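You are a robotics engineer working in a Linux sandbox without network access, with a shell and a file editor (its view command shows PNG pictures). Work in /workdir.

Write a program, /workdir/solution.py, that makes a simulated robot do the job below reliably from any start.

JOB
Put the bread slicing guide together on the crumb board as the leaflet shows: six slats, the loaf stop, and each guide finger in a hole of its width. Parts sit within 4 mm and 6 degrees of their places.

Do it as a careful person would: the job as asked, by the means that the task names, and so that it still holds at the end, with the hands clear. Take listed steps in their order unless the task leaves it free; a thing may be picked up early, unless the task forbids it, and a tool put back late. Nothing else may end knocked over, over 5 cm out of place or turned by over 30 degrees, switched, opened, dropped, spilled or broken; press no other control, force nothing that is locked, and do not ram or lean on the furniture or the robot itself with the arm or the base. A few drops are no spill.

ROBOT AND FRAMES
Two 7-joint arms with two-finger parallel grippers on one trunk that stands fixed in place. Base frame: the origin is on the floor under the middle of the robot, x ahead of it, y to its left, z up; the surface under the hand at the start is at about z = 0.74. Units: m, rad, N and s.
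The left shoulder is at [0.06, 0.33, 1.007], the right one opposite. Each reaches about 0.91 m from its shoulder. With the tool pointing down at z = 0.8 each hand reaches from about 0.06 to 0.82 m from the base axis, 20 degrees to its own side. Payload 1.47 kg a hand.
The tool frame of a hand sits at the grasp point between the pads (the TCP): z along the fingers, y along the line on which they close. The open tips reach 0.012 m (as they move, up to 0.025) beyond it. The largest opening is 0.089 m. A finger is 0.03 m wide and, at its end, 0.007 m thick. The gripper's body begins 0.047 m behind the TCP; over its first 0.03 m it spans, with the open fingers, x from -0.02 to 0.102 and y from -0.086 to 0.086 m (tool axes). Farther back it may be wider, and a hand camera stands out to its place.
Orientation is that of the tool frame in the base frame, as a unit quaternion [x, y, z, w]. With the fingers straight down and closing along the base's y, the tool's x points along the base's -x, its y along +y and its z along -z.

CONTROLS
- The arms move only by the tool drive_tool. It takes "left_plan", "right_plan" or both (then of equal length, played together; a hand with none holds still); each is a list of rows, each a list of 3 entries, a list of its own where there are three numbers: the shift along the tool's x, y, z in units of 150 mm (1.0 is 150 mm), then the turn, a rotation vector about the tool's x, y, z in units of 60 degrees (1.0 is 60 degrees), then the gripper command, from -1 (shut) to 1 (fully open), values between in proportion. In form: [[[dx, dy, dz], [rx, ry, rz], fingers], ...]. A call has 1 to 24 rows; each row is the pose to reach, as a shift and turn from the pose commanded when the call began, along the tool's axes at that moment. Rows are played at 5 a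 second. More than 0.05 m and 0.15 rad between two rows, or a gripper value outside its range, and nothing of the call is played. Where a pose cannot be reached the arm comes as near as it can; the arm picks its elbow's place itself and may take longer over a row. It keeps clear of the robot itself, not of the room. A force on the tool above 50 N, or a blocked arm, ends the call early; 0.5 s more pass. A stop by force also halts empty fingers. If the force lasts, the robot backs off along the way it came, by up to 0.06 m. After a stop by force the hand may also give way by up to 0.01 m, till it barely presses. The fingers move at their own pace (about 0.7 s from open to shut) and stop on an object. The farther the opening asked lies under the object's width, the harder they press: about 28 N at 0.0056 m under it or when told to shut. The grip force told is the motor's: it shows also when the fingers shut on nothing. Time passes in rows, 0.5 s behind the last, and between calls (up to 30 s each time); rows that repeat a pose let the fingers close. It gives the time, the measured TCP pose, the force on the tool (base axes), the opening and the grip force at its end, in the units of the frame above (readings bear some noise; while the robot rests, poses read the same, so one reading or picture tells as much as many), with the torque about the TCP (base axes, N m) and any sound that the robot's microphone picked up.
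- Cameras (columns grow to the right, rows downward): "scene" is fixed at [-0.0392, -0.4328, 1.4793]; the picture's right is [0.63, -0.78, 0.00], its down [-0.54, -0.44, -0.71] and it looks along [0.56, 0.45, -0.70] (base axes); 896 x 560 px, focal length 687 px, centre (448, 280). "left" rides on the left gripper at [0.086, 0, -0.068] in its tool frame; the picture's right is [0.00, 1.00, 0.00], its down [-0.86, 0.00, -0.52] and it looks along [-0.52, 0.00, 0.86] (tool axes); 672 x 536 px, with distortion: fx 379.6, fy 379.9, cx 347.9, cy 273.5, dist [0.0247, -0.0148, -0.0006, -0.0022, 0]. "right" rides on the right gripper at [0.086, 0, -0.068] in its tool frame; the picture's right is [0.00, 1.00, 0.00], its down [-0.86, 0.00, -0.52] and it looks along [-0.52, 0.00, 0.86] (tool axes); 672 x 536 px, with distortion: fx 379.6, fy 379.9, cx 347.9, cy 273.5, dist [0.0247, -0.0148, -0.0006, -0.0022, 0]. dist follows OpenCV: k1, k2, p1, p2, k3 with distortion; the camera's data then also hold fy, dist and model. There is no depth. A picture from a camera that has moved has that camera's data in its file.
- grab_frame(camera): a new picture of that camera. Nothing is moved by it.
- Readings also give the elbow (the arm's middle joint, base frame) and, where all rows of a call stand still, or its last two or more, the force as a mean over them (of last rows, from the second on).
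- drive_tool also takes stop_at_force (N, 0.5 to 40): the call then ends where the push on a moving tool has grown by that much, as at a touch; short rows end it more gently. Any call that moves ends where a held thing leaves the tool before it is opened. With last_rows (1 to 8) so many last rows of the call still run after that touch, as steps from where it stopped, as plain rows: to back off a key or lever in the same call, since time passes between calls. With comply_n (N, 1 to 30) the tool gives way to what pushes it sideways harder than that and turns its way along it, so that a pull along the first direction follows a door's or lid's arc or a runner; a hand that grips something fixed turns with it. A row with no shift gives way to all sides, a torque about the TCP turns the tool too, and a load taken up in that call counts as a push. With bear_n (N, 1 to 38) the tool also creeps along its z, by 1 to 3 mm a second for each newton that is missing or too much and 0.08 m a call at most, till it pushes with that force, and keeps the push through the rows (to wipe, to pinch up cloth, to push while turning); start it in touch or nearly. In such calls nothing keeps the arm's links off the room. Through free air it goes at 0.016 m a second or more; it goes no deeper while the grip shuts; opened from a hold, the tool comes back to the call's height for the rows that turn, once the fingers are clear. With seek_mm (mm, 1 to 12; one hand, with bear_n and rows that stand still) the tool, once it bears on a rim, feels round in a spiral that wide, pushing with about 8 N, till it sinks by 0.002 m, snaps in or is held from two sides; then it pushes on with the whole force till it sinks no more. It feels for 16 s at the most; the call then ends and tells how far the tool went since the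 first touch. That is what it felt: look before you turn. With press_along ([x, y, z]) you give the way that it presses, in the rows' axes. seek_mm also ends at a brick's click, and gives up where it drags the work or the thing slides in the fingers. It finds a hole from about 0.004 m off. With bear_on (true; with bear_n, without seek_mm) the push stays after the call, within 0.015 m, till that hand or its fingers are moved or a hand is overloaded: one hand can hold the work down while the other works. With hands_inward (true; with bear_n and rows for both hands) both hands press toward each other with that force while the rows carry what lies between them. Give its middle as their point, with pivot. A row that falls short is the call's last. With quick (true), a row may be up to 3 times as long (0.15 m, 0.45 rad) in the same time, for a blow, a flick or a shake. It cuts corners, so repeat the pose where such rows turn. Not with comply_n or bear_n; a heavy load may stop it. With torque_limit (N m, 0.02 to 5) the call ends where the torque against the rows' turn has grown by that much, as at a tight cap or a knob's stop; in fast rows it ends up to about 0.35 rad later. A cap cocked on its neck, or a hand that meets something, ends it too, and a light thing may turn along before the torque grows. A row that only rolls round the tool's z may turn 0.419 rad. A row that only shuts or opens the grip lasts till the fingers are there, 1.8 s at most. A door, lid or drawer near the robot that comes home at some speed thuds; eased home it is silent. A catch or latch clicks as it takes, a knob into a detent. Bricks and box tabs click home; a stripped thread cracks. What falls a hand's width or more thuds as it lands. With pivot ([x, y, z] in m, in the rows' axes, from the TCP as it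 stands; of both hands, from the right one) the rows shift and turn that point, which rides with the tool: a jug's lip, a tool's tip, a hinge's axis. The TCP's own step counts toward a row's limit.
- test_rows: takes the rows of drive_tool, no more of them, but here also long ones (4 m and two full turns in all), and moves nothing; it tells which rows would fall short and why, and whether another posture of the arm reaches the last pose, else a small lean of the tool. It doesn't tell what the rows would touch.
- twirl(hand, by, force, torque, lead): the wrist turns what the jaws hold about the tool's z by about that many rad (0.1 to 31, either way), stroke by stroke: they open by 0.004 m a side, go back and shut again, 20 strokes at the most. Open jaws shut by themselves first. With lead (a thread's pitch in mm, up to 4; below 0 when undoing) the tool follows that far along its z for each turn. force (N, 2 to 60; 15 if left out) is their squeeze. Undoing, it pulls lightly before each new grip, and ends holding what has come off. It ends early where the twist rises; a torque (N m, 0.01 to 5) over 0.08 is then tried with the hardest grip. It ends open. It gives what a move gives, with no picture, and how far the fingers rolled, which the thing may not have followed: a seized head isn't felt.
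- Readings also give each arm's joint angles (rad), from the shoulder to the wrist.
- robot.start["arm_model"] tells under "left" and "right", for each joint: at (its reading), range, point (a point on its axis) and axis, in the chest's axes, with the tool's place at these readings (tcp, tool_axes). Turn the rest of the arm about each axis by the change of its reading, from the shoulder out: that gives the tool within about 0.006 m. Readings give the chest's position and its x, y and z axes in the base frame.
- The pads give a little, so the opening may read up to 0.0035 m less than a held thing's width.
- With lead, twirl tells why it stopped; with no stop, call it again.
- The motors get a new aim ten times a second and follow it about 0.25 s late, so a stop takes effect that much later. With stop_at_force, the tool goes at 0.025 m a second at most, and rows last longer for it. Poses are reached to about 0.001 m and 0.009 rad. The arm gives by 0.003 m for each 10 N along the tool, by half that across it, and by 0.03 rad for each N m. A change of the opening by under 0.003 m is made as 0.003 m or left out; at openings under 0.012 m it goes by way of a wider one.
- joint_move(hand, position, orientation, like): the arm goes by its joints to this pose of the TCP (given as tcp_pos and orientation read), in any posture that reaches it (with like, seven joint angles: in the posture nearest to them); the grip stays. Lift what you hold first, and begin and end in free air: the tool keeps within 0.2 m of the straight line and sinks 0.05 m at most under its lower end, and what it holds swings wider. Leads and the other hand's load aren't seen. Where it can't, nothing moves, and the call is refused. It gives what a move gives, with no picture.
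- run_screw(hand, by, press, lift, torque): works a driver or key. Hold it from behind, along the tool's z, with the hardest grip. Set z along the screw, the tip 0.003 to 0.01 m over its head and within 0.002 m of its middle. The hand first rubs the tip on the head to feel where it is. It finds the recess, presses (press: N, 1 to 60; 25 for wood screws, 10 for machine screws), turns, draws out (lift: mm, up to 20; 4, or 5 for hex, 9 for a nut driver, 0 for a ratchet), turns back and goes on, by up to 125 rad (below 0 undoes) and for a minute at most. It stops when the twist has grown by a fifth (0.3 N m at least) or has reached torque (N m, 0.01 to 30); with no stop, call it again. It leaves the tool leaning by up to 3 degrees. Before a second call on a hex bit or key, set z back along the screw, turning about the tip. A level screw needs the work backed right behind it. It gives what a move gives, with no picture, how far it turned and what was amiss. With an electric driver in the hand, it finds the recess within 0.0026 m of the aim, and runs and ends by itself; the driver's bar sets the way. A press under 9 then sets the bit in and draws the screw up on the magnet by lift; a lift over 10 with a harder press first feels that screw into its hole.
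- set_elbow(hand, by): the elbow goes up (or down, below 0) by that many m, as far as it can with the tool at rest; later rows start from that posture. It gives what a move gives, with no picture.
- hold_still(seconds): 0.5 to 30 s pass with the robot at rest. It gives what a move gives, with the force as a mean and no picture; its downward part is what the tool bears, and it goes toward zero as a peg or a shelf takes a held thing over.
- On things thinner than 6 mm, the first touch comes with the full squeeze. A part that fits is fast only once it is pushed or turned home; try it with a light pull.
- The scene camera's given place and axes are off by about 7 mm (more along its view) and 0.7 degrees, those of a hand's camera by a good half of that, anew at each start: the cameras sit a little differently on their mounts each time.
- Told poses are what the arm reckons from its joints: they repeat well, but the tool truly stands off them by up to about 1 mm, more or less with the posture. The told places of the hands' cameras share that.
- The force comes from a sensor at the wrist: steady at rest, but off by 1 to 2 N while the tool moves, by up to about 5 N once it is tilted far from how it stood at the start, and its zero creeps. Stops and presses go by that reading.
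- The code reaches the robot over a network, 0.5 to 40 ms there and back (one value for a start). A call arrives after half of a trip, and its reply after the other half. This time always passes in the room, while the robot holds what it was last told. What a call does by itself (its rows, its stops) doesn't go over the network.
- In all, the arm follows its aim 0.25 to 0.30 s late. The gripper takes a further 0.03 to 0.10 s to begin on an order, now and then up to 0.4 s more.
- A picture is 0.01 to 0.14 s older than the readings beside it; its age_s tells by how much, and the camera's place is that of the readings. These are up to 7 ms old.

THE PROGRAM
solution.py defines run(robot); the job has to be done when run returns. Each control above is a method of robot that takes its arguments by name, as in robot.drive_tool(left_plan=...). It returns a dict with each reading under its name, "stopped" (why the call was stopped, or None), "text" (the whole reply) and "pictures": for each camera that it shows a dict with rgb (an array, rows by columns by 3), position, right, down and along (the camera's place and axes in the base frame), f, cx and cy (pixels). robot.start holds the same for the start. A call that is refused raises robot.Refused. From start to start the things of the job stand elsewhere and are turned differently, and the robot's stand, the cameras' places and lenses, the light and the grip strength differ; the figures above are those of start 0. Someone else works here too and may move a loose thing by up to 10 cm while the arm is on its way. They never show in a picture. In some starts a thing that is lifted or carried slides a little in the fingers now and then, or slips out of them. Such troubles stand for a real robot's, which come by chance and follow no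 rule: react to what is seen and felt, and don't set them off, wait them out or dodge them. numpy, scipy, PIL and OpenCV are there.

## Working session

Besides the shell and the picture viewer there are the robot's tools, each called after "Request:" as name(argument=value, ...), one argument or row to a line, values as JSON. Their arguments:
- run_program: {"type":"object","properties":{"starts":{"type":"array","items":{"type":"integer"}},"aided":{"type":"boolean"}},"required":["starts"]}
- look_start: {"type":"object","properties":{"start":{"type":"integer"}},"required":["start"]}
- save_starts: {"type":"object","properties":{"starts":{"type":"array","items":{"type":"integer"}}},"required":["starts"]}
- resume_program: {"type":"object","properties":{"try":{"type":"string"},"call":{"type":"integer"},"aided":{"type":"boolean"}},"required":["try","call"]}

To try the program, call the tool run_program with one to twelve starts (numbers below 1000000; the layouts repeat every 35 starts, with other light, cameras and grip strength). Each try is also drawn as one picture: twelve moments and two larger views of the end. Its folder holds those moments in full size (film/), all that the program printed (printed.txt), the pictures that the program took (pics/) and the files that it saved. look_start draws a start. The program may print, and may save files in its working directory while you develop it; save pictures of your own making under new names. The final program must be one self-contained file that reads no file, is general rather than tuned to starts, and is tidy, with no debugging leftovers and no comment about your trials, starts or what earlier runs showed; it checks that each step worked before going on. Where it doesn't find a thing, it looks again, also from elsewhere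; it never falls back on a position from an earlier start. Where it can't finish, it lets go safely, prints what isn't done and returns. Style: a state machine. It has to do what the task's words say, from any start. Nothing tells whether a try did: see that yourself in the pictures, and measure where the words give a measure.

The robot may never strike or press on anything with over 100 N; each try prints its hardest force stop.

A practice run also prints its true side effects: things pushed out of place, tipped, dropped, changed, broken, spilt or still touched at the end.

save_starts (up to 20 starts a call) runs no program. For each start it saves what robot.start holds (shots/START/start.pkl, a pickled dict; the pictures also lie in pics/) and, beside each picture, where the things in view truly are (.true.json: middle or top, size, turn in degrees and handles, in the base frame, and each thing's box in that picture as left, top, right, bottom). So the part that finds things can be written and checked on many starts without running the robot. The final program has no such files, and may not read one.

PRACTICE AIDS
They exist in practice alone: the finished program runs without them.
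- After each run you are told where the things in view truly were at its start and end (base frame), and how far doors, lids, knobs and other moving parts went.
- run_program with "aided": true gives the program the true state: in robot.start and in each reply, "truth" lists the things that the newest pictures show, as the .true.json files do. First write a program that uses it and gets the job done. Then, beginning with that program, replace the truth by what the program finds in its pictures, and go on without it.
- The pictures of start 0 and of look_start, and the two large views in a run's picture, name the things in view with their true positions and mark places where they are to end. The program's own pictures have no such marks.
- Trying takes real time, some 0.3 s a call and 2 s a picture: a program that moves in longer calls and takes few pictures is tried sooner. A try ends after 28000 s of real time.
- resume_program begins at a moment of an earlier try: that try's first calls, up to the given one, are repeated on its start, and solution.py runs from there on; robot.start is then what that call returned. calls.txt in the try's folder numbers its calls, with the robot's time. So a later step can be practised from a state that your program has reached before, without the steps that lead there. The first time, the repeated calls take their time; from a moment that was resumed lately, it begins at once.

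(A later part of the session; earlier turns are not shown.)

```bash
cd /workdir && cat src/p5*.py
```

```text
# ---------------------------------------------------------------- planning

TRAVEL_Z = 0.875
HOVER = 0.008
RELEASE_ROOM = 0.008
LEAST_GAP = 0.0012
MAX_TILT = np.radians(62)
REGRIP_COST = 2.5
MAX_RESTS = 12

# Turns (yaw, roll) of the tool against a part's faces. Being light, a loose part follows the closing jaws.
SQUARE = ((0.0, 0.0),)
ASKEW = tuple(itertools.product(np.radians(np.arange(-50, 51, 10)), np.radians((0, -10, 10))))

# Ways to put a part on the table, the best first: its upright axis, and a roll from which it falls flat.
STANCES = {SLAT: ((2, 0), (0, 0.7), (0, -0.7)), STOP: ((2, 0), (1, 0), (0, 0)),
           **dict.fromkeys(FINGERS, ((2, 0), (0, 0), (1, 0)))}

Grasps = namedtuple("Grasps", "poses widths patches costs")
Move = namedtuple("Move", "hand part pick opening grasp width seat cost")
Nudge = namedtuple("Nudge", "hand part pick opening way")


@functools.lru_cache(maxsize=None)
def grasps_for(kind, axis, in_row):
    """Ways to hold a part from above while it stands with that axis upright, as tool poses in its own frame.

    With each go the width between the pads, the middle of their patch on the part, and a cost.
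    In a row of fingers the jaws have room only across the row.
    """
    stance, half = kind.resting(axis)
    pad = np.array(list(itertools.product(np.arange(-9.5, 10) / 10 * PAD_HALF_WIDTH, [0],
                                          np.arange(-25.5, 0) / 26 * PAD_LENGTH)))
    cell = 2 * PAD_HALF_WIDTH * PAD_LENGTH / len(pad)
    sets = []
    for heading in np.pi / 2 * np.arange(0, 4, 2 if in_row else 1):
        ahead = np.array([np.cos(heading), np.sin(heading), 0])
        width, span = 2 * np.abs(np.cross(UP, ahead)) @ half, np.abs(ahead) @ half
        if width > MAX_OPENING - RELEASE_ROOM:
            continue
        offsets = np.arange(-12, 13) * max(0.002, span / 8)
        lean, depth, offset = np.array(list(itertools.product(
            np.radians(np.arange(-30, 61, 10)), (0.0085, 0.013, 0.019, 0.026), offsets))).T
        height = 2 * half[2] - depth + PAD_HALF_WIDTH * np.abs(np.sin(lean))
        tips = invert(stance) @ tool_pose(offset[:, None] * ahead + height[:, None] * UP, heading, lean)
        points = pad @ np.swapaxes(tips[:, :3, :3], 1, 2) + tips[:, None, :3, 3]
        touching = (np.abs(points) < kind.half - 0.0005).all(2)
        area = np.maximum(touching.sum(1), 0.1) * cell
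        patches = (points * touching[..., None]).sum(1) * cell / area[:, None]
        poses = tips @ pose(-UP * tip_of(width))
        costs = (0.4 * np.abs(lean) + 0.8 * np.maximum(-lean, 0) + 60e-6 / area
                 + 8 * length((patches @ stance[:3, :3].T)[:, :2]) + 4 * np.abs(offset))
        behind = Boxes(*(field[4:] for field in hand_boxes(width + 0.004)))
        good = (area > 45e-6) & (depth < 2 * half[2] - 0.002) & (kind.boxes.clearance(behind, poses) > 0)
        sets.append([field[good] for field in (poses, np.full(len(poses), width), patches, costs)])
    return Grasps(*(np.concatenate(field) for field in zip(*sets)))


def presses_on(part):
    """Tool poses at which the shut fingertips rest on a part, the best first: upright, high up and near its middle."""
    half, up = part.kind.half, np.abs(part.pose[2, :3]).argmax()
    across, along = (axis for axis in np.argsort(half) if axis != up)
    side, end, heading, lean = np.array(list(itertools.product(
        (0, -1, 1), np.linspace(-0.85, 0.85, 7), np.radians(np.arange(0, 360, 15)), np.radians(np.arange(0, 61, 15))))).T
    points = np.zeros((len(side), 3))
    points[:, up], points[:, across], points[:, along] = np.sign(part.pose[2, up]), side, end
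    points = carry(part.pose, points * half)
    tools = tool_pose(points, heading, lean) @ pose(np.outer(lean > 0, (PAD_HALF_WIDTH, 0, 0)) - UP * tip_of(0))
    return tools[np.argsort(0.3 * lean + 0.3 * np.abs(side) + 0.1 * np.abs(end) - 40 * points[:, 2])]


def yaw_and_tilt(tool):
    """Splits a tool's turn away from fingers down into a turn about the vertical and a tilt."""
    turn = tool @ invert(FINGERS_DOWN)
    yaw = np.arctan2(turn[1, 0] - turn[0, 1], turn[0, 0] + turn[1, 1])
    return yaw, turn_of(pose(turn=-UP * yaw) @ turn)


def straight(start, goal):
    """Closely spaced poses on the straight way from one pose to another."""
    distance, angle = difference(start, goal)
    shares = np.linspace(0, 1, int(max(distance / 0.008, angle / 0.04)) + 2)[:, None]
    turns = pose(turn=shares * turn_of(invert(start) @ goal))
    return shifted(start @ turns, shares * (goal[:3, 3] - start[:3, 3]))


def drawn_in(hand, tools):
    """The poses, moved level toward the shoulder where the arm is too short for them."""
    for _ in range(4):
        span = hand.posture(tools).wrist - hand.shoulder
        level = span * [1, 1, 0]
        excess = length(level) - np.sqrt(np.maximum((MAX_STRETCH - 0.001) ** 2 - span[..., 2] ** 2, 0))
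        tools = shifted(tools, -np.maximum(excess, 0)[..., None] * unit(level))
    return tools


def raised(tools, body, height=TRAVEL_Z):
    """The poses, moved straight up till a body of boxes on the tool is over a height."""
    return shifted(tools, np.multiply.outer(np.maximum(height - body.lowest(tools), 0), UP))


def free_room(hand, tools, body, obstacles):
    """Least gap from the obstacles to hand and forearm, for each of the tool poses."""
    return np.minimum(obstacles.clearance(body, tools), obstacles.gaps(hand.posture(tools).forearm, FOREARM_HALF))


def route(hand, start, goal, body, obstacles, low=False):
    """A clear way in three legs (up, across, down) for a body of boxes on the tool, or None.

    The gap that it keeps shrinks toward its ends. A load is carried low, so that it could not fall far.
    """
    (first_yaw, first_tilt), (last_yaw, last_tilt) = yaw_and_tilt(start), yaw_and_tilt(goal)
    turn = wrap(last_yaw - first_yaw)
    share = np.linspace(0, 1, 64)[:, None]
    bulge = np.sin(np.pi * share)
    line = start[:3, 3] + share * (goal[:3, 3] - start[:3, 3])
    tilts = first_tilt + share * (last_tilt - first_tilt)
    heights = TRAVEL_Z + np.array((-0.08, -0.04, 0, 0.05) if low else (0, 0.05, -0.04, -0.08))
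    for detour, height, sweep in itertools.product((0, 0.5, 1), heights, (turn, turn - np.copysign(2 * np.pi, turn))):
        places = line + 0.1 * detour * bulge * unit((hand.shoulder - line) * [1, 1, 0])
        across = pose(places, UP * (first_yaw + share * sweep)) @ pose(turn=tilts * (1 - detour * bulge)) @ FINGERS_DOWN
        across = raised(across, body, height)
        legs = [drawn_in(hand, leg) for leg in (straight(start, across[0]), across, straight(across[-1], goal))]
        path = np.concatenate(legs)
        if hand.posture(path).reachable().all():
            gone, left = (length((path - end)[:, :2, 3]) + 0.1 * difference(end, path)[1] for end in (start, goal))
            needed = np.minimum(np.minimum(0.5 * gone - 0.001, 0.4 * left + 0.0005), 0.012)
            if (free_room(hand, path, body, obstacles) > needed).all():
                return legs
    return None


def over_seat(seat, tools):
    """From the tool poses at which a part sits in a seat, those at which it hovers over it."""
    return shifted(tools, UP * (seat.depth + HOVER))


def out_of_place(part, tools):
    """From the tool poses at which a part is gripped, those at which it has just been lifted free."""
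    if part.seat:
        return over_seat(part.seat, tools)
    return shifted(tools, UP * (HOVER if part.kind.on_table(part.pose) else HOVER + 2 * BOARD.half[2]))


def clear_of(part, tool, opening):
    """From a tool pose with the jaws round a part, the one at which they have been drawn off it upward."""
    top = part.position[2] + np.abs(part.pose[2, :3]) @ part.kind.half
    way = UP - tool[2, 1] * tool[:3, 1]
    return shifted(tool, way / way[2] * max(top + 0.012 - jaw_boxes(opening).lowest(tool), 0))


def lookout(move):
    """The tool pose, high over the part, from which it is looked at before it is taken."""
    over = clear_of(move.part, move.part.pose @ move.pick, move.opening)
    return drawn_in(move.hand, raised(over, hand_boxes(MAX_OPENING)))


def room_to_release(hand, tools, width, obstacles):
    return np.minimum(free_room(hand, tools, hand_boxes(width), obstacles),
                      obstacles.clearance(hand_boxes(width + RELEASE_ROOM), tools))


class Picks:
    """The tool poses at which a hand can take a part, with the number of the grasp and a cost for each."""

    def __init__(self, hand, part, grasps, skews, shunned):
        self.hand, self.part = hand, part
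        sides = part.pose @ part.kind.symmetries[:, None]
        square = sides @ grasps.poses
        steep = square[..., 2, 2] < -np.cos(MAX_TILT)
        square, numbers = square[steep], np.nonzero(steep)[1]
        patches = (sides @ pose(grasps.patches))[steep][:, :3, 3]
        found = []
        for yaw, roll in SQUARE if part.seat else skews:
            turn = pose(turn=UP * yaw) @ pose(turn=roll * unit(np.cross(square[:, :3, 1], UP)))
            tools = pose(patches) @ turn @ pose(-patches) @ square
            good = hand.reaches(tools) & hand.reaches(out_of_place(part, tools))
            costs = 0.3 * np.arccos(-tools[:, 2, 2].clip(-1, 1)) + 2 * abs(yaw) + 3 * abs(roll) + hand.strain(tools)
            found.append((tools[good], numbers[good], costs[good]))
        self.tools, self.numbers, self.costs = (np.concatenate(field) for field in zip(*found))
        for tool in shunned:
            self.costs += 0.7 * ((length((self.tools - tool)[:, :3, 3]) < 0.015)
                                 & ((self.tools[:, :3, :3] * tool[:3, :3]).sum((1, 2)) > 2.9))
        self.openings, self.rooms = np.zeros(len(self.tools)), np.full(len(self.tools), np.inf)

    def check_room(self, indices, width, others):
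        """Works out for some of the poses the best opening to come down with, and the gap that it leaves."""
        indices = indices[np.isinf(self.rooms[indices])]
        tools, everything = self.tools[indices], Boxes.join([others, self.part.boxes])
        openings = np.minimum(width + np.array([0.020, 0.014, 0.009, 0.006, 0.030, 0.042, 0.060]), MAX_OPENING)
        rooms = np.array([everything.clearance(jaw_boxes(opening), tools) for opening in openings])
        self.openings[indices] = openings[np.minimum(rooms, 0.005).argmax(0)]
        self.rooms[indices] = np.minimum(rooms.max(0), free_room(self.hand, tools, hand_boxes(width), others))


class Planner:
    """Chooses which part goes next, by which hand and which grasp, for the scene as it stands now.

    Shunned tool poses are those of earlier grips: if a part is still there, it is better taken in another way.
    """

    def __init__(self, scene, hands, shunned=()):
        self.scene, self.hands = scene, hands
        self.picks = functools.lru_cache(None)(
            lambda hand, part, hold, skews: Picks(hand, part, grasps_for(*hold), skews, shunned))
        self.place_costs = functools.lru_cache(None)(self.costs_at)

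    def next_move(self, may_nudge):
        """The next move, for a stray part if there is one.

        It seats a part if it can, else lays it where it can be gripped better, or else drags it there.
        """
        pairs, strays = self.ranked_pairs(), self.scene.strays()
        for parts in (strays, dict.fromkeys(part for part, _ in pairs if part not in strays)):
            chosen = [(part, seat) for part, seat in pairs if part in parts]
            firsts = [next(pair for pair in chosen if pair[0] is part) for part in dict(chosen)]
            loose = [part for part in parts if not part.seat]
            moves = (plan(part, seat, skews) for plan, options in (
                (self.best_move, chosen), (self.relay, firsts), (self.relay, [(part, None) for part in loose]))
                for skews in (SQUARE, ASKEW) for part, seat in options)
            nudges = (self.nudge(part, self.drag_ways(part)) for part in loose if may_nudge)
            move = next(filter(None, itertools.chain(moves, nudges)), None)
            if move:
                return move
        raise Setback("no way was found to bring the next part to its seat")

    def ranked_pairs(self):
        """Parts and due seats, first those pairs that leave the arms' reach enough for the other seats."""
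        due, ranked = self.scene.due_seats(), []
        for kind in dict.fromkeys(seat.kind for seat in due):
            seats = [seat for seat in self.scene.open_seats() if seat.kind is kind]
            parts = [part for part in self.scene.spare_parts() if part.kind is kind]
            costs = np.array([[self.rough_cost(part, seat) for seat in seats] for part in parts])
            for (row, part), (column, seat) in itertools.product(enumerate(parts), enumerate(seats)):
                if seat in due:
                    rest = np.delete(np.delete(costs, row, 0), column, 1)
                    total = costs[row, column] + rest[linear_sum_assignment(rest)].sum()
                    regret = total - costs[linear_sum_assignment(costs)].sum()
                    ranked.append((regret + 0.1 * costs[row, column], part, seat))
        return [(part, seat) for _, part, seat in sorted(ranked, key=lambda entry: entry[0])]

    def rough_cost(self, part, seat):
        """The cost of bringing a part to a seat, by reach alone; more if that takes a second grip or hand."""
        costs = [2 * REGRIP_COST]
        for hand in self.hands:
            if part.position[1] * hand.side > 0 and np.isfinite(self.place_costs(hand, seat)).any():
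                costs.append(REGRIP_COST + length(part.position - hand.shoulder))
            costs.append(self.move_costs(hand, part, seat, SQUARE).min(initial=np.inf))
        return min(costs)

    @staticmethod
    def costs_at(hand, seat):
        """The cost of each grasp at a seat; infinite where the arm does not reach."""
        grasps = grasps_for(*seat.hold)
        tools = seat.pose @ grasps.poses
        return np.where(hand.reaches(tools) & hand.reaches(over_seat(seat, tools)), grasps.costs + hand.strain(tools), np.inf)

    def move_costs(self, hand, part, seat, skews):
        """The cost of each pick for a seat; infinite where it is known not to work."""
        picks = self.picks(hand, part, seat.hold, skews)
        return np.where(picks.rooms > LEAST_GAP, picks.costs + self.place_costs(hand, seat)[picks.numbers], np.inf)

    def is_blocked(self, seat, part):
        return self.scene.boxes(part, seat.holder).gaps(seat.pose, seat.kind.half) < LEAST_GAP

    def best_move(self, part, seat, skews):
        moves = [] if self.is_blocked(seat, part) else [self.move_by(hand, part, seat, skews) for hand in self.hands]
        return min(filter(None, moves), key=lambda move: move.cost, default=None)

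    def move_by(self, hand, part, seat, skews):
        """The cheapest clear way for one hand to bring a part to a seat, or None."""
        grasps, picks = grasps_for(*seat.hold), self.picks(hand, part, seat.hold, skews)
        costs, others = self.move_costs(hand, part, seat, skews), self.scene.obstacles(hand, part)
        order, tries = np.argsort(costs)[:np.isfinite(costs).sum()], 0
        for batch in np.array_split(order, len(order) // 300 + 1):
            moves = []
            for width in np.unique(grasps.widths[picks.numbers[batch]]):
                chosen = batch[grasps.widths[picks.numbers[batch]] == width]
                picks.check_room(chosen, width, others)
                chosen = chosen[picks.rooms[chosen] > LEAST_GAP]
                rooms = room_to_release(hand, seat.pose @ grasps.poses[picks.numbers[chosen]], width, others)
                moves += [Move(hand, part, invert(part.pose) @ picks.tools[index], picks.openings[index],
                               grasps.poses[picks.numbers[index]], width, seat,
                               costs[index] + 0.0006 / room + 0.0006 / picks.rooms[index])
                          for index, room in zip(chosen, rooms) if room > LEAST_GAP]
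            for move in sorted(moves, key=lambda move: move.cost)[:4]:
                if self.has_access(move, others) and self.has_route(move, others):
                    return move
                tries += 1
            if tries > 12:
                break
        return None

    @staticmethod
    def has_access(move, others):
        """Whether the way to the part is clear."""
        hand, part, high = move.hand, move.part, lookout(move)
        everything = Boxes.join([others, part.boxes])
        descent = drawn_in(hand, straight(high, clear_of(part, part.pose @ move.pick, move.opening)))
        return (free_room(hand, descent, hand_boxes(move.opening), everything).min() > 0.0005
                and route(hand, hand.gateway(high), high, hand_boxes(MAX_OPENING), everything))

    @staticmethod
    def has_route(move, others):
        """Whether the way from the part to its seat is clear."""
        part, seat = move.part, move.seat
        loaded = Boxes.join([hand_boxes(move.width), part.kind.boxes.at(invert(move.grasp))])
        return route(move.hand, out_of_place(part, part.pose @ move.pick), over_seat(seat, seat.pose @ move.grasp), loaded, others)

    def relay(self, part, seat, skews):
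        """A move that puts a part down elsewhere on the table; with a seat, so that it can go there next."""
        if seat and not self.is_within_reach(seat, part):
            return None
        for _, rests in itertools.groupby(self.resting_places(part), key=lambda rest: rest.hold):
            rests = (rest for rest in rests if self.could_take(part, rest, skews)
                     and (seat is None or self.rough_cost(Thing(part.kind, rest.pose), seat) < REGRIP_COST))
            for rest in itertools.islice(rests, MAX_RESTS):
                first = self.best_move(part, rest, skews)
                if first and (seat is None or self.could_go_on(part, Thing(part.kind, rest.pose), seat)):
                    return first
        return None

    def is_within_reach(self, seat, part):
        """Whether some hand has the reach and the room to let a part go in a seat."""
        grasps = grasps_for(*seat.hold)
        for hand, width in itertools.product(self.hands, np.unique(grasps.widths)):
            tools = seat.pose @ grasps.poses[(grasps.widths == width) & np.isfinite(self.place_costs(hand, seat))]
            if len(tools) and room_to_release(hand, tools, width, self.scene.obstacles(hand, part)).max() > LEAST_GAP:
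                return not self.is_blocked(seat, part)
        return False

    def could_take(self, part, rest, skews):
        """Whether some hand might still take a part so as to put it into a resting place."""
        return any(np.isfinite(self.move_costs(hand, part, rest, skews)).any() for hand in self.hands)

    def could_go_on(self, part, resting, seat):
        parts = self.scene.parts
        self.scene.parts = [resting if other is part else other for other in parts]
        move = self.best_move(resting, seat, SQUARE)
        self.scene.parts = parts
        return move is not None

    def remoteness(self, places):
        """How far some places lie from the middle of the work."""
        return length(places[..., :3, 3] - self.scene.board.position * [0.8, 0.5, 1])

    def resting_places(self, part):
        """Yields clear places on the table, stance by stance, first those with room and near the middle of the work."""
        kind, others = part.kind, self.scene.boxes(part)
        floors = pose(self.scene.chart.roomy_spots(0.09)[:, None], np.outer(np.pi * np.arange(4) / 4, UP)).reshape(-1, 4, 4)
        for axis, roll in STANCES[kind]:
            stance, half = kind.resting(axis)
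            tipped = floors @ pose(UP * half[1] * abs(np.sin(roll)), (roll, 0, 0))
            gaps = others.gaps(tipped @ stance, kind.half, enough=0.06)
            for index in np.argsort(self.remoteness(floors) - 3 * gaps)[:100]:
                if gaps[index] > 0.02 and not self.scene.is_cramped(kind, tipped[index] @ stance):
                    yield Seat(TABLE, kind, invert(TABLE.pose) @ tipped[index], axis=axis)

    def drag_ways(self, part):
        """Level shifts along which a lying part can slide, first those that end with room and near the middle of the work."""
        if np.abs(part.pose[2, :3]) @ part.kind.half > 0.03:
            return []
        angles = np.radians(np.arange(0, 360, 15))
        ways = np.concatenate([size * np.stack([np.cos(angles), np.sin(angles), 0 * angles], 1) for size in (0.02, 0.05, 0.09)])
        places = shifted(part.pose, ways[:, None] * np.linspace(0, 1, 10)[:, None])
        gaps = self.scene.boxes(part).gaps(places, part.kind.half, enough=0.06)
        spots = self.scene.chart.roomy_spots(0.05)
        inside = length(spots[:, None, :2] - places[:, -1, :2, 3]).min(0) < 0.03
        good = inside & (gaps.min(1) > np.minimum(gaps[:, 0], 0.002) - 0.0005)
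        return ways[good][np.argsort((self.remoteness(places[:, -1]) - 5 * gaps[:, -1])[good])]

    def nudge(self, part, ways):
        """A clear press on a part that drags it along the earliest of the ways, or None."""
        options, body = [], hand_boxes(0)
        for hand in self.hands:
            others, tools = self.scene.obstacles(hand, part), presses_on(part)
            tools = tools[hand.reaches(tools) & hand.reaches(out_of_place(part, tools))]
            options.append((hand, others, tools[free_room(hand, tools, body, others) > LEAST_GAP]))
        for way, (hand, others, tools) in itertools.product(ways, options):
            for share in (1, 0.75, 0.5, 0.25):
                moved = shifted(tools, share * way)
                tools = tools[hand.reaches(moved) & (free_room(hand, moved, body, others) > LEAST_GAP)]
            for tool in tools[:5]:
                nudge = Nudge(hand, part, invert(part.pose) @ tool, 0, way)
                if self.has_access(nudge, others):
                    return nudge
        return None

    def placement(self, move, seats):
        """The move of a part that is in the hand, made to fit how it lies there: to one of the seats, or else the table."""
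        hand, part = move.hand, move.part
        others, grasps = self.scene.obstacles(hand), part.kind.symmetries @ invert(hand.load.pose)
        for seat in itertools.chain(seats, self.resting_places(part)):
            if seat.kind is part.kind and not self.is_blocked(seat, part):
                tools = seat.pose @ grasps
                good = ((tools[:, 2, 2] < -np.cos(MAX_TILT + 0.2)) & hand.posture(tools).reachable()
                        & (room_to_release(hand, tools, hand.opening, others) > 0.0002))
                for grasp in sorted(grasps[good], key=lambda grasp: difference(hand.pose, seat.pose @ grasp)[1]):
                    if route(hand, hand.pose, over_seat(seat, seat.pose @ grasp), hand.body(), others):
                        return move._replace(grasp=grasp, seat=seat)
        raise Setback(f"no place was found for the {part.kind.name} in the {hand.name} hand")
```

```bash
cd /workdir && cat src/p6*.py src/p7*.py
```

```text
# ---------------------------------------------------------------- moving a hand

GATEWAY_Z = 1.02
TOUCH, PUSH, GUARD, PULL = 5.0, 7.0, 9.0, 12.0
MAX_WEIGHT = 2.2


class Hand:
    """One arm with its gripper and camera."""

    def __init__(self, robot, name, side):
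        self.robot, self.name, self.side = robot, name, side
        self.shoulder = np.array(robot.start["chest position"]) + [0.06, 0.33 * side, 0]
        self.read(robot.start)
        self.asked_opening = MAX_OPENING
        self.load = self.partner = None
        self.told_mount = invert(self.pose) @ told_camera(robot.start["pictures"][name])
        self.mount_error = np.eye(4)
        self.table_tint, self.table_light = None, 110.0
        self.home = self.viewpoint(0.50, 0.45 * side)

    def read(self, reply):
        turn = Rotation.from_quat(reply[self.name + "_orientation"]).as_rotvec()
        self.pose = pose(reply[self.name + "_tcp_pos"], turn)
        self.opening = reply[self.name + "_gripper_width"]
        self.joints = np.array(reply[self.name + "_joint angles"])
        self.lift, self.stopped = reply[self.name + "_force"][2], reply["stopped"]

    # ---- where it can be

    def body(self):
        """Boxes of the hand and of what it holds, in the tool frame."""
        return Boxes.join([hand_boxes(self.opening), self.load.boxes if self.load else NO_BOXES])

    def posture(self, tools):
        return Posture(self.shoulder, tools)

    def reaches(self, tools):
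        return self.posture(tools).reachable(slack=1)

    def strain(self, tools):
        """A cost that grows as the arm nears its full stretch."""
        return 4 * np.maximum(self.posture(tools).stretch - 0.6, 0)

    def heading_to(self, x, y):
        return np.arctan2(y - self.shoulder[1], x - self.shoulder[0])

    def viewpoint(self, x, y):
        """The tool pose at which the camera looks straight down from high over a spot."""
        tool = tool_pose((0, 0, 0), self.heading_to(x, y), CAMERA_PITCH)
        return drawn_in(self, shifted(tool, [x, y, 1.16] - (tool @ self.told_mount)[:3, 3]))

    def view_of(self, point, turn, lean):
        """The tool pose at which the camera looks at a point from close by, turned away from the arm's own heading."""
        tool = tool_pose((0, 0, 0), self.heading_to(*point[:2]) + turn, lean)
        camera = tool @ self.told_mount
        sight = camera[:3, 2] * (TABLE_Z + 0.27 - point[2]) / camera[2, 2]
        return drawn_in(self, shifted(tool, point + sight - camera[:3, 3]))

    def gateway(self, tool):
        """A pose in free air near a tool pose, from which the arm can swing home and back by its joints."""
        posture = self.posture(tool)
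        radius = np.clip(length((tool[:3, 3] - self.shoulder)[:2]), 0.35, 0.55)
        heading = np.clip(posture.heading, -1, 1)
        spot = self.shoulder[:2] + radius * np.array([np.cos(heading), np.sin(heading)])
        return tool_pose([*spot, GATEWAY_Z], heading + np.clip(posture.heading + posture.roll - heading, -2.6, 2.6))

    def at_home(self):
        return difference(self.pose, self.home)[0] < 0.01

    def twisted(self):
        """Whether the shoulder has wandered from the posture with the elbow up."""
        return np.abs(self.joints - self.posture(self.pose).joints(self.side))[:3].max() > 0.9

    # ---- seeing and feeling

    def look(self, past_load=True):
        """A new picture, in which the jaws count as unseen, and with past_load also what they hold."""
        hidden = [jaw_boxes(self.opening).grown(0.0012)]
        if past_load and self.load:
            hidden.append(self.load.boxes.grown(0.003))
        return Shot(self, self.robot.grab_frame(camera=self.name)["pictures"][self.name], Boxes.join(hidden))

    def holds(self):
        """Whether there is something between the shut jaws."""
        return self.asked_opening == 0 and self.opening > 0.005

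    def weight(self):
        """The downward force on the resting tool."""
        self.pause()
        return -self.lift

    def feel(self, goal, force):
        """Goes straight to the goal, slowly; tells whether something stopped it on the way."""
        count = int(difference(self.pose, goal)[0] / 0.02) + 1
        step = invert(self.pose) @ goal
        shares = np.arange(1, count + 1)[:, None] / count
        self.drive(self.pose @ pose(shares * step[:3, 3], shares * turn_of(step)), stop_at_force=force)
        return bool(self.stopped)

    # ---- moving

    def drive(self, poses, **options):
        steps = invert(self.pose) @ np.asarray(poses)
        fingers = float(np.clip(2 * self.asked_opening / MAX_OPENING - 1, -1, 1))
        rows = [[(shift / 0.15).tolist(), (turn / np.radians(60)).tolist(), fingers]
                for shift, turn in zip(steps[:, :3, 3], turn_of(steps))]
        self.read(self.robot.drive_tool(**{self.name + "_plan": rows}, **options))

    def pause(self):
        """Stands still for long enough that arm and jaws come to rest."""
        self.drive([self.pose] * 2)

    def set_opening(self, opening):
        if opening != self.asked_opening:
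            self.asked_opening = opening
            self.pause()

    def let_go(self, opening):
        self.set_opening(min(opening, MAX_OPENING))
        self.load = None

    def follow(self, path, pace=0.04):
        """Goes along a path, by about pace (m) a row, and comes to rest at its end. Down among the things it feels its way."""
        guarded = path[-1, 2, 3] < path[0, 2, 3] - 0.005 and self.body().lowest(path[-1]) < TRAVEL_Z - 0.01
        distances, angles = difference(path[:-1], path[1:])
        clock = np.concatenate([[0], np.cumsum(np.maximum(distances / pace, angles / 0.125) + 1e-6)])
        times = np.linspace(0, clock[-1], int(clock[-1]) + 2)[1:]
        spots = np.interp(times, clock, np.arange(len(path)))
        before = np.minimum(spots.astype(int), len(path) - 2)
        steps, shares = invert(path[before]) @ path[before + 1], (spots - before)[:, None]
        rows = path[before] @ pose(shares * steps[:, :3, 3], shares * turn_of(steps))
        for part in np.array_split(np.concatenate([rows, rows[-1:]]), len(rows) // 23 + 1):
            self.drive(part, **({"stop_at_force": GUARD} if guarded else {}))
            distance, angle = difference(self.pose, part[-1])
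            if self.stopped or distance > 0.012 or angle > 0.06:
                raise Setback(f"the {self.name} hand did not get there: {self.stopped or 'it fell short'}")

    def go_straight(self, goal, pace=0.025):
        distance, angle = difference(self.pose, goal)
        if distance > 0.002 or angle > 0.02:
            self.follow(drawn_in(self, straight(self.pose, goal)), pace)

    def settle(self, goal, tolerance=0.0004):
        """Takes out what is left between the pose reached and the goal."""
        for _ in range(3):
            distance, angle = difference(self.pose, goal)
            if distance < tolerance and angle < 8 * tolerance:
                return
            self.follow(straight(self.pose, goal), pace=0.02)

    def drag(self, way):
        """Moves level while it bears down on what it touches."""
        path = straight(self.pose, shifted(self.pose, way))
        self.drive([self.pose] * 4 + list(path), bear_n=PUSH, press_along=(-self.pose[2, :3]).tolist())

    def rise(self):
        """Goes straight up, over all that stands on the table."""
        self.go_straight(raised(self.pose, self.body()))

    def travel(self, goal, obstacles):
        """Goes up, across and down to the goal, clear of the obstacles; an empty hand by way of its home if need be."""
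        legs = not self.at_home() and route(self, self.pose, goal, self.body(), obstacles, low=self.load is not None)
        if not legs and self.load is None:
            self.go_home()
            self.swing_to(self.gateway(goal))
            legs = route(self, self.pose, goal, self.body(), obstacles)
        if not legs:
            raise Setback(f"no clear way was found for the {self.name} hand")
        for leg, pace in zip(legs, (0.025, 0.04, 0.025)):
            distance, angle = difference(leg[0], leg[-1])
            if distance > 0.002 or angle > 0.02:
                self.follow(leg, pace)

    def swing_to(self, goal):
        """Goes to a pose in free air by the joints, which brings the elbow back up."""
        self.read(self.robot.joint_move(hand=self.name, position=goal[:3, 3].tolist(),
                                        orientation=Rotation.from_matrix(goal[:3, :3]).as_quat().tolist(),
                                        like=self.posture(goal).joints(self.side)))
        self.pause()

    def go_home(self):
        """Takes the empty hand up and out of the other's way. A twisted arm may fall short on the way to its gateway."""
        if self.at_home():
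            return
        if self.pose[2, 3] < GATEWAY_Z - 0.03:
            self.rise()
            with contextlib.suppress(Setback):
                self.go_straight(self.gateway(self.pose), pace=0.04)
        self.swing_to(self.home)


# ---------------------------------------------------------------- the job

SURVEY_SPOTS = np.array([(0.50, 0.45), (0.76, 0.42), (0.70, 0.10), (0.48, 0.10)])
CLOSE_VIEWS = ((-1.9, 0), (0, 0.35), (1.9, 0))
MAX_SETBACKS, MAX_SEARCHES, MAX_ATTEMPTS = 12, 3, 6
IN_HAND = np.array([0.001, 0.0005, 0.001, 0.005, 0.012, 0.005])
SLID_IN_HAND = np.array([0.005, 0.0005, 0.005, 0.025, 0.08, 0.025])


def sidestep(count, size):
    """A level step in a direction that differs with each count; none for a count under 1."""
    return size * (count > 0) * np.array([np.cos(2.4 * count), np.sin(2.4 * count), 0])


class Job:
    """The state machine. Each state is a method that does one step, checks it and returns the next state.

    A step that fails raises a Setback, which leads to the state recover.
    """

    def __init__(self, robot):
        self.robot = robot
        self.hands = left, right = Hand(robot, "left", 1), Hand(robot, "right", -1)
        left.partner, right.partner = right, left
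        self.scene = Scene()
        self.move, self.shots, self.shunned = None, [], []
        self.calibrated, self.checked_step = False, None
        self.fewest_open = len(self.scene.seats)
        self.surveys = self.searches = self.setbacks = self.attempts = self.jams = 0

    def run(self):
        state = self.withdraw
        while state:
            try:
                state = state()
            except (Setback, self.robot.Refused) as trouble:
                print(f"{state.__name__}: {trouble}")
                self.setbacks += 1
                state = self.recover if self.setbacks < 2 * MAX_SETBACKS else self.report

    # ---- finding things

    def withdraw(self):
        """Gets the hands clear, to look at everything anew."""
        for hand in self.hands:
            hand.go_home()
            hand.let_go(MAX_OPENING)
        self.move = None
        return self.survey if self.setbacks < MAX_SETBACKS else self.report

    def survey(self):
        """Takes pictures of the whole table, each time from somewhat different places."""
        self.shots = []
        for hand in self.hands:
            for x, y in SURVEY_SPOTS + sidestep(self.surveys, 0.04)[:2]:
                hand.swing_to(hand.viewpoint(x, y * hand.side))
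                self.shots.append(hand.look())
            hand.swing_to(hand.home)
        self.surveys += 1
        return self.look_closely

    def look_closely(self):
        """Takes pictures from all round the board, and round the spots where something unknown seemed to lie."""
        board = self.scene.board.pose if self.calibrated else self.scene.board_guesses(Chart(self.shots))[0]
        for hand in self.hands:
            obstacles = self.scene.obstacles(hand)
            spots = [board[:3, 3]] + [spot for spot in self.scene.suspects if spot[1] * hand.side > 0]
            for spot, (turn, lean) in itertools.product(spots, CLOSE_VIEWS):
                view = hand.view_of(spot, turn + sidestep(self.surveys - 1, 0.4)[0], lean)
                if hand.posture(view).reachable() and free_room(hand, view, hand.body(), obstacles) > 0.025:
                    hand.travel(view, obstacles)
                    self.shots.append(hand.look())
            hand.go_home()
        return self.locate if self.calibrated else self.calibrate

    def calibrate(self):
        """Learns from the pictures of the board how the cameras sit on the hands."""
        guesses = self.scene.board_guesses(Chart(self.shots))
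        fit, errors = max((calibration(self.hands, guess, self.shots) for guess in guesses),
                          key=lambda result: result[0].support)
        if fit.support < 0.8:
            raise Setback("the pictures of the board do not agree")
        for hand, error in zip(self.hands, errors):
            hand.mount_error = error
        for shot in self.shots:
            shot.classify()
        self.scene.board.pose, self.calibrated = fit.pose, True
        return self.locate

    def locate(self):
        """Finds all the things. If a part stays missing after some more looks, the work goes on without it."""
        self.scene.review(self.shots)
        self.checked_step = self.scene.due_step()
        if not self.scene.missing():
            self.searches = 0
        elif self.searches < MAX_SEARCHES:
            self.searches += 1
            print("not found yet: " + ", ".join(kind.name for kind in self.scene.missing()))
            return self.survey
        return self.choose

    # ---- bringing a part to its seat

    def choose(self):
        """Plans the next move. A step of the leaflet is done only when fresh pictures show its seats filled."""
        open_seats = len(self.scene.open_seats())
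        if self.scene.due_step() != self.checked_step:
            return self.withdraw
        if not open_seats:
            return self.report
        if open_seats < self.fewest_open:
            self.fewest_open, self.setbacks = open_seats, 0
        self.move = Planner(self.scene, self.hands, self.shunned).next_move(may_nudge=self.setbacks < MAX_SETBACKS / 2)
        self.shunned.append(self.move.part.pose @ self.move.pick)
        self.attempts = self.jams = 0
        for hand in self.hands:
            if hand is not self.move.hand or hand.twisted():
                hand.go_home()
        return self.approach

    def approach(self):
        """Goes over the part, and makes sure twice on the way down that it still lies there."""
        hand, part, move = self.move.hand, self.move.part, self.move
        hand.travel(lookout(move), self.scene.obstacles(hand))
        hand.set_opening(MAX_OPENING)
        shot = hand.look()
        if part.seat:
            self.scene.update(part.seat.holder, [shot])
        self.confirm(part, shot)
        hand.set_opening(move.opening)
        hand.go_straight(clear_of(part, part.pose @ move.pick, move.opening))
        self.confirm(part, hand.look())
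        return self.nudge if isinstance(move, Nudge) else self.grip

    def confirm(self, part, shot):
        spread = IN_SEAT if part.seat else FLAT if part.kind.on_table(part.pose) else AT_REST
        measured = self.scene.update(part, [shot], spread).support > 0.66
        if not self.scene.shows(part, [shot], 0.6 if measured else 0.85):
            raise Setback(f"the {part.kind.name} is not where it was")

    def grip(self):
        """Takes the part and lifts it free. One that is stuck, or brings its holder along, is put back."""
        hand, part, move = self.move.hand, self.move.part, self.move
        pick = part.pose @ move.pick
        hand.settle(clear_of(part, pick, move.opening))
        tare = hand.weight()
        if hand.feel(pick, TOUCH):
            raise Setback(f"the hand met something on its way to the {part.kind.name}")
        hand.settle(pick)
        hand.set_opening(0)
        if not -0.004 < hand.opening - move.width < 0.003:
            hand.let_go(move.opening)
            raise Setback(f"the jaws did not close on the {part.kind.name}")
        if hand.feel(out_of_place(part, hand.pose), PULL) or hand.weight() - tare > MAX_WEIGHT:
            return self.put_back
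        hand.load = Thing(part.kind, invert(move.grasp))
        self.scene.parts.remove(part)
        return self.carry

    def put_back(self):
        """Lets a stuck part go where it was. A loose one may be cocked in a seat, and gets a press on its high end."""
        hand, part, move = self.move.hand, self.move.part, self.move
        hand.feel(part.pose @ move.pick, PUSH)
        hand.let_go(move.opening)
        hand.go_straight(clear_of(part, hand.pose, move.opening))
        hand.go_home()
        self.move = None if part.seat else Planner(self.scene, self.hands).nudge(part, [np.zeros(3)])
        if not self.move:
            raise Setback(f"the {part.kind.name} did not come along")
        return self.approach

    def nudge(self):
        """Presses on the part with the shut fingertips and drags it. New pictures will show what has come of it."""
        hand, part, move = self.move.hand, self.move.part, self.move
        self.setbacks += 1
        if not hand.feel(shifted(part.pose @ move.pick, -UP * 0.025), TOUCH):
            raise Setback(f"the {part.kind.name} was not felt")
        hand.drag(move.way)
        return self.withdraw

    def carry(self):
        """Brings the part close to its seat, and measures there how it lies in the hand."""
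        hand, seat = self.move.hand, self.move.seat
        self.attempts += 1
        if self.attempts > MAX_ATTEMPTS:
            raise Setback(f"the {seat.kind.name} cannot be brought into its seat")
        fits = []
        for view in self.load_views():
            hand.travel(view, self.scene.obstacles(hand))
            self.check_hold()
            shot = hand.look(past_load=False)
            fits.append(self.measure_load(shot))
            if fits[-1].support > 0.75:
                break
        fits = [fit for fit in fits if fit.share > 0.75]
        if not fits:
            self.attempts = MAX_ATTEMPTS
            raise Setback(f"the {seat.kind.name} cannot be made out in the hand")
        hand.load.pose = max(fits, key=lambda fit: fit.agreeing).pose
        self.find_holder(shot)
        self.move = Planner(self.scene, self.hands).placement(self.move, [seat] + self.scene.due_seats())
        hand.load.pose = invert(self.move.grasp)
        return self.align if self.move.seat is seat else self.carry

    def load_views(self):
        """Yields poses near the seat that the hand gets to, first those where its load stands out from what is behind."""
        hand, seat, boxes = self.move.hand, self.move.seat, self.scene.boxes()
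        hover = over_seat(seat, seat.pose @ invert(hand.load.pose))
        high = raised(hover, hand.body(), TABLE_Z + 0.04 if seat.holder is TABLE else TRAVEL_Z)
        views = drawn_in(hand, shifted(high, np.outer((0, 0.05, -0.05, 0.1, -0.1), unit(high[:3, 1] * [1, 1, 0]))))
        alike = Boxes(*(field[boxes.colours == seat.kind.colour] for field in boxes)).grown(0.004)

        def blur(view):
            outline = carry(view @ hand.load.pose, seat.kind.corners)
            hits = alike.entries((view @ hand.told_mount)[:3, 3], outline)
            return np.isfinite(hits).any(1).mean() + 3 * length(view[:3, 3] - high[:3, 3])

        obstacles = self.scene.obstacles(hand)
        for view in sorted(views[free_room(hand, views, hand.body(), obstacles) > 0.005], key=blur) + [hover]:
            if route(hand, hand.pose, view, hand.body(), obstacles):
                yield view

    def check_hold(self):
        if not self.move.hand.holds():
            raise Setback(f"the {self.move.part.kind.name} has left the hand")

    def measure_load(self, shot):
        """Fits the held part in the tool frame: as it was gripped, unless it clearly fits better as having slid."""
        load, blockers = self.move.hand.load, self.scene.boxes()
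        fits = [measure(load.kind, shot.tool @ load.pose, [shot], blockers, spread, reaches, shot.tool)
                for spread, reaches in ((IN_HAND, (6, 4, 2)), (SLID_IN_HAND, (12, 6, 3, 2)), (SLID_IN_HAND, (24, 12, 6, 3, 2)))]
        best = fits[np.argmax([fit.agreeing - 1.5 * index for index, fit in enumerate(fits)])]
        return best._replace(pose=invert(shot.tool) @ best.pose)

    def find_holder(self, shot):
        holder, hand = self.move.seat.holder, self.move.hand
        if holder is not TABLE:
            fit = self.scene.update(holder, [shot], extra=hand.load.boxes.at(shot.tool))
            if fit.share < 0.66 and fit.sought > ENOUGH_EDGES / 2:
                raise Setback(f"the {holder.kind.name} is not where it was")

    def align(self):
        """Holds the part just over its seat, by a picture taken from right there; after jams, a little aside."""
        hand, seat, grasp = self.move.hand, self.move.seat, self.move.grasp
        hand.travel(over_seat(seat, seat.pose @ grasp), self.scene.obstacles(hand))
        self.find_holder(hand.look())
        hand.settle(shifted(over_seat(seat, seat.pose @ grasp), sidestep(self.jams - 1, 0.0008)))
        self.check_hold()
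        return self.insert

    def insert(self):
        """Lowers the part till it bears, and checks that it does so on the floor of its seat."""
        hand, seat = self.move.hand, self.move.seat
        hover = hand.pose
        seated = shifted(hover, -UP * (seat.depth + HOVER))
        bears = hand.feel(shifted(seated, -UP * 0.008), PUSH)
        self.check_hold()
        if bears and hand.pose[2, 3] - seated[2, 3] < (seat.depth / 3 or HOVER):
            return self.release
        hand.go_straight(hover)
        self.jams += 1
        return self.carry

    def release(self):
        """Lets go, draws back, and checks in a picture that the part has stayed."""
        hand, part, seat = self.move.hand, self.move.part, self.move.seat
        hand.let_go(self.move.width + RELEASE_ROOM)
        part.pose, part.seat = seat.pose, None if seat.holder is TABLE else seat
        self.scene.parts.append(part)
        hand.go_straight(clear_of(part, hand.pose, hand.opening))
        hand.rise()
        if seat.holder is TABLE:
            self.setbacks += 1
            if not part.kind.on_table(part.pose) or self.setbacks >= MAX_SETBACKS:
                return self.withdraw
        if not self.scene.shows(part, [hand.look()]):
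            raise Setback(f"the {part.kind.name} has not stayed where it was put")
        self.move = None
        return self.choose

    # ---- coping with setbacks, and ending

    def recover(self):
        """A part that is still in the hand gets another attempt, or else is put down. Then all is looked at anew."""
        if not self.move:
            return self.withdraw
        hand = self.move.hand
        hand.pause()
        if hand.holds() and self.attempts < MAX_ATTEMPTS and self.setbacks < MAX_SETBACKS:
            self.attempts += 1
            return self.carry
        if hand.holds():
            return self.put_down
        hand.load = None
        return self.withdraw

    def put_down(self):
        """Lowers what the hand holds till it bears, on a clear spot of the table if it gets there, and lets go."""
        hand = self.move.hand
        for _ in range(3):
            with contextlib.suppress(Setback):
                hand.rise()
                move = Planner(self.scene, self.hands).placement(self.move, [])
                hand.travel(drawn_in(hand, shifted(move.seat.pose @ move.grasp, UP * 0.06)), self.scene.obstacles(hand))
                break
        if hand.holds():
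            hand.feel(shifted(hand.pose, UP * (TABLE_Z + 0.001 - hand_boxes(hand.opening).lowest(hand.pose))), TOUCH)
        hand.let_go(hand.opening + 2 * RELEASE_ROOM)
        return self.withdraw

    def report(self):
        undone = [f"{seat.kind.name} (step {seat.step})" for seat in self.scene.open_seats()]
        print("Not done: " + ", ".join(undone) if undone else "The slicing guide is put together.")
        return None


def run(robot):
    Job(robot).run()
```

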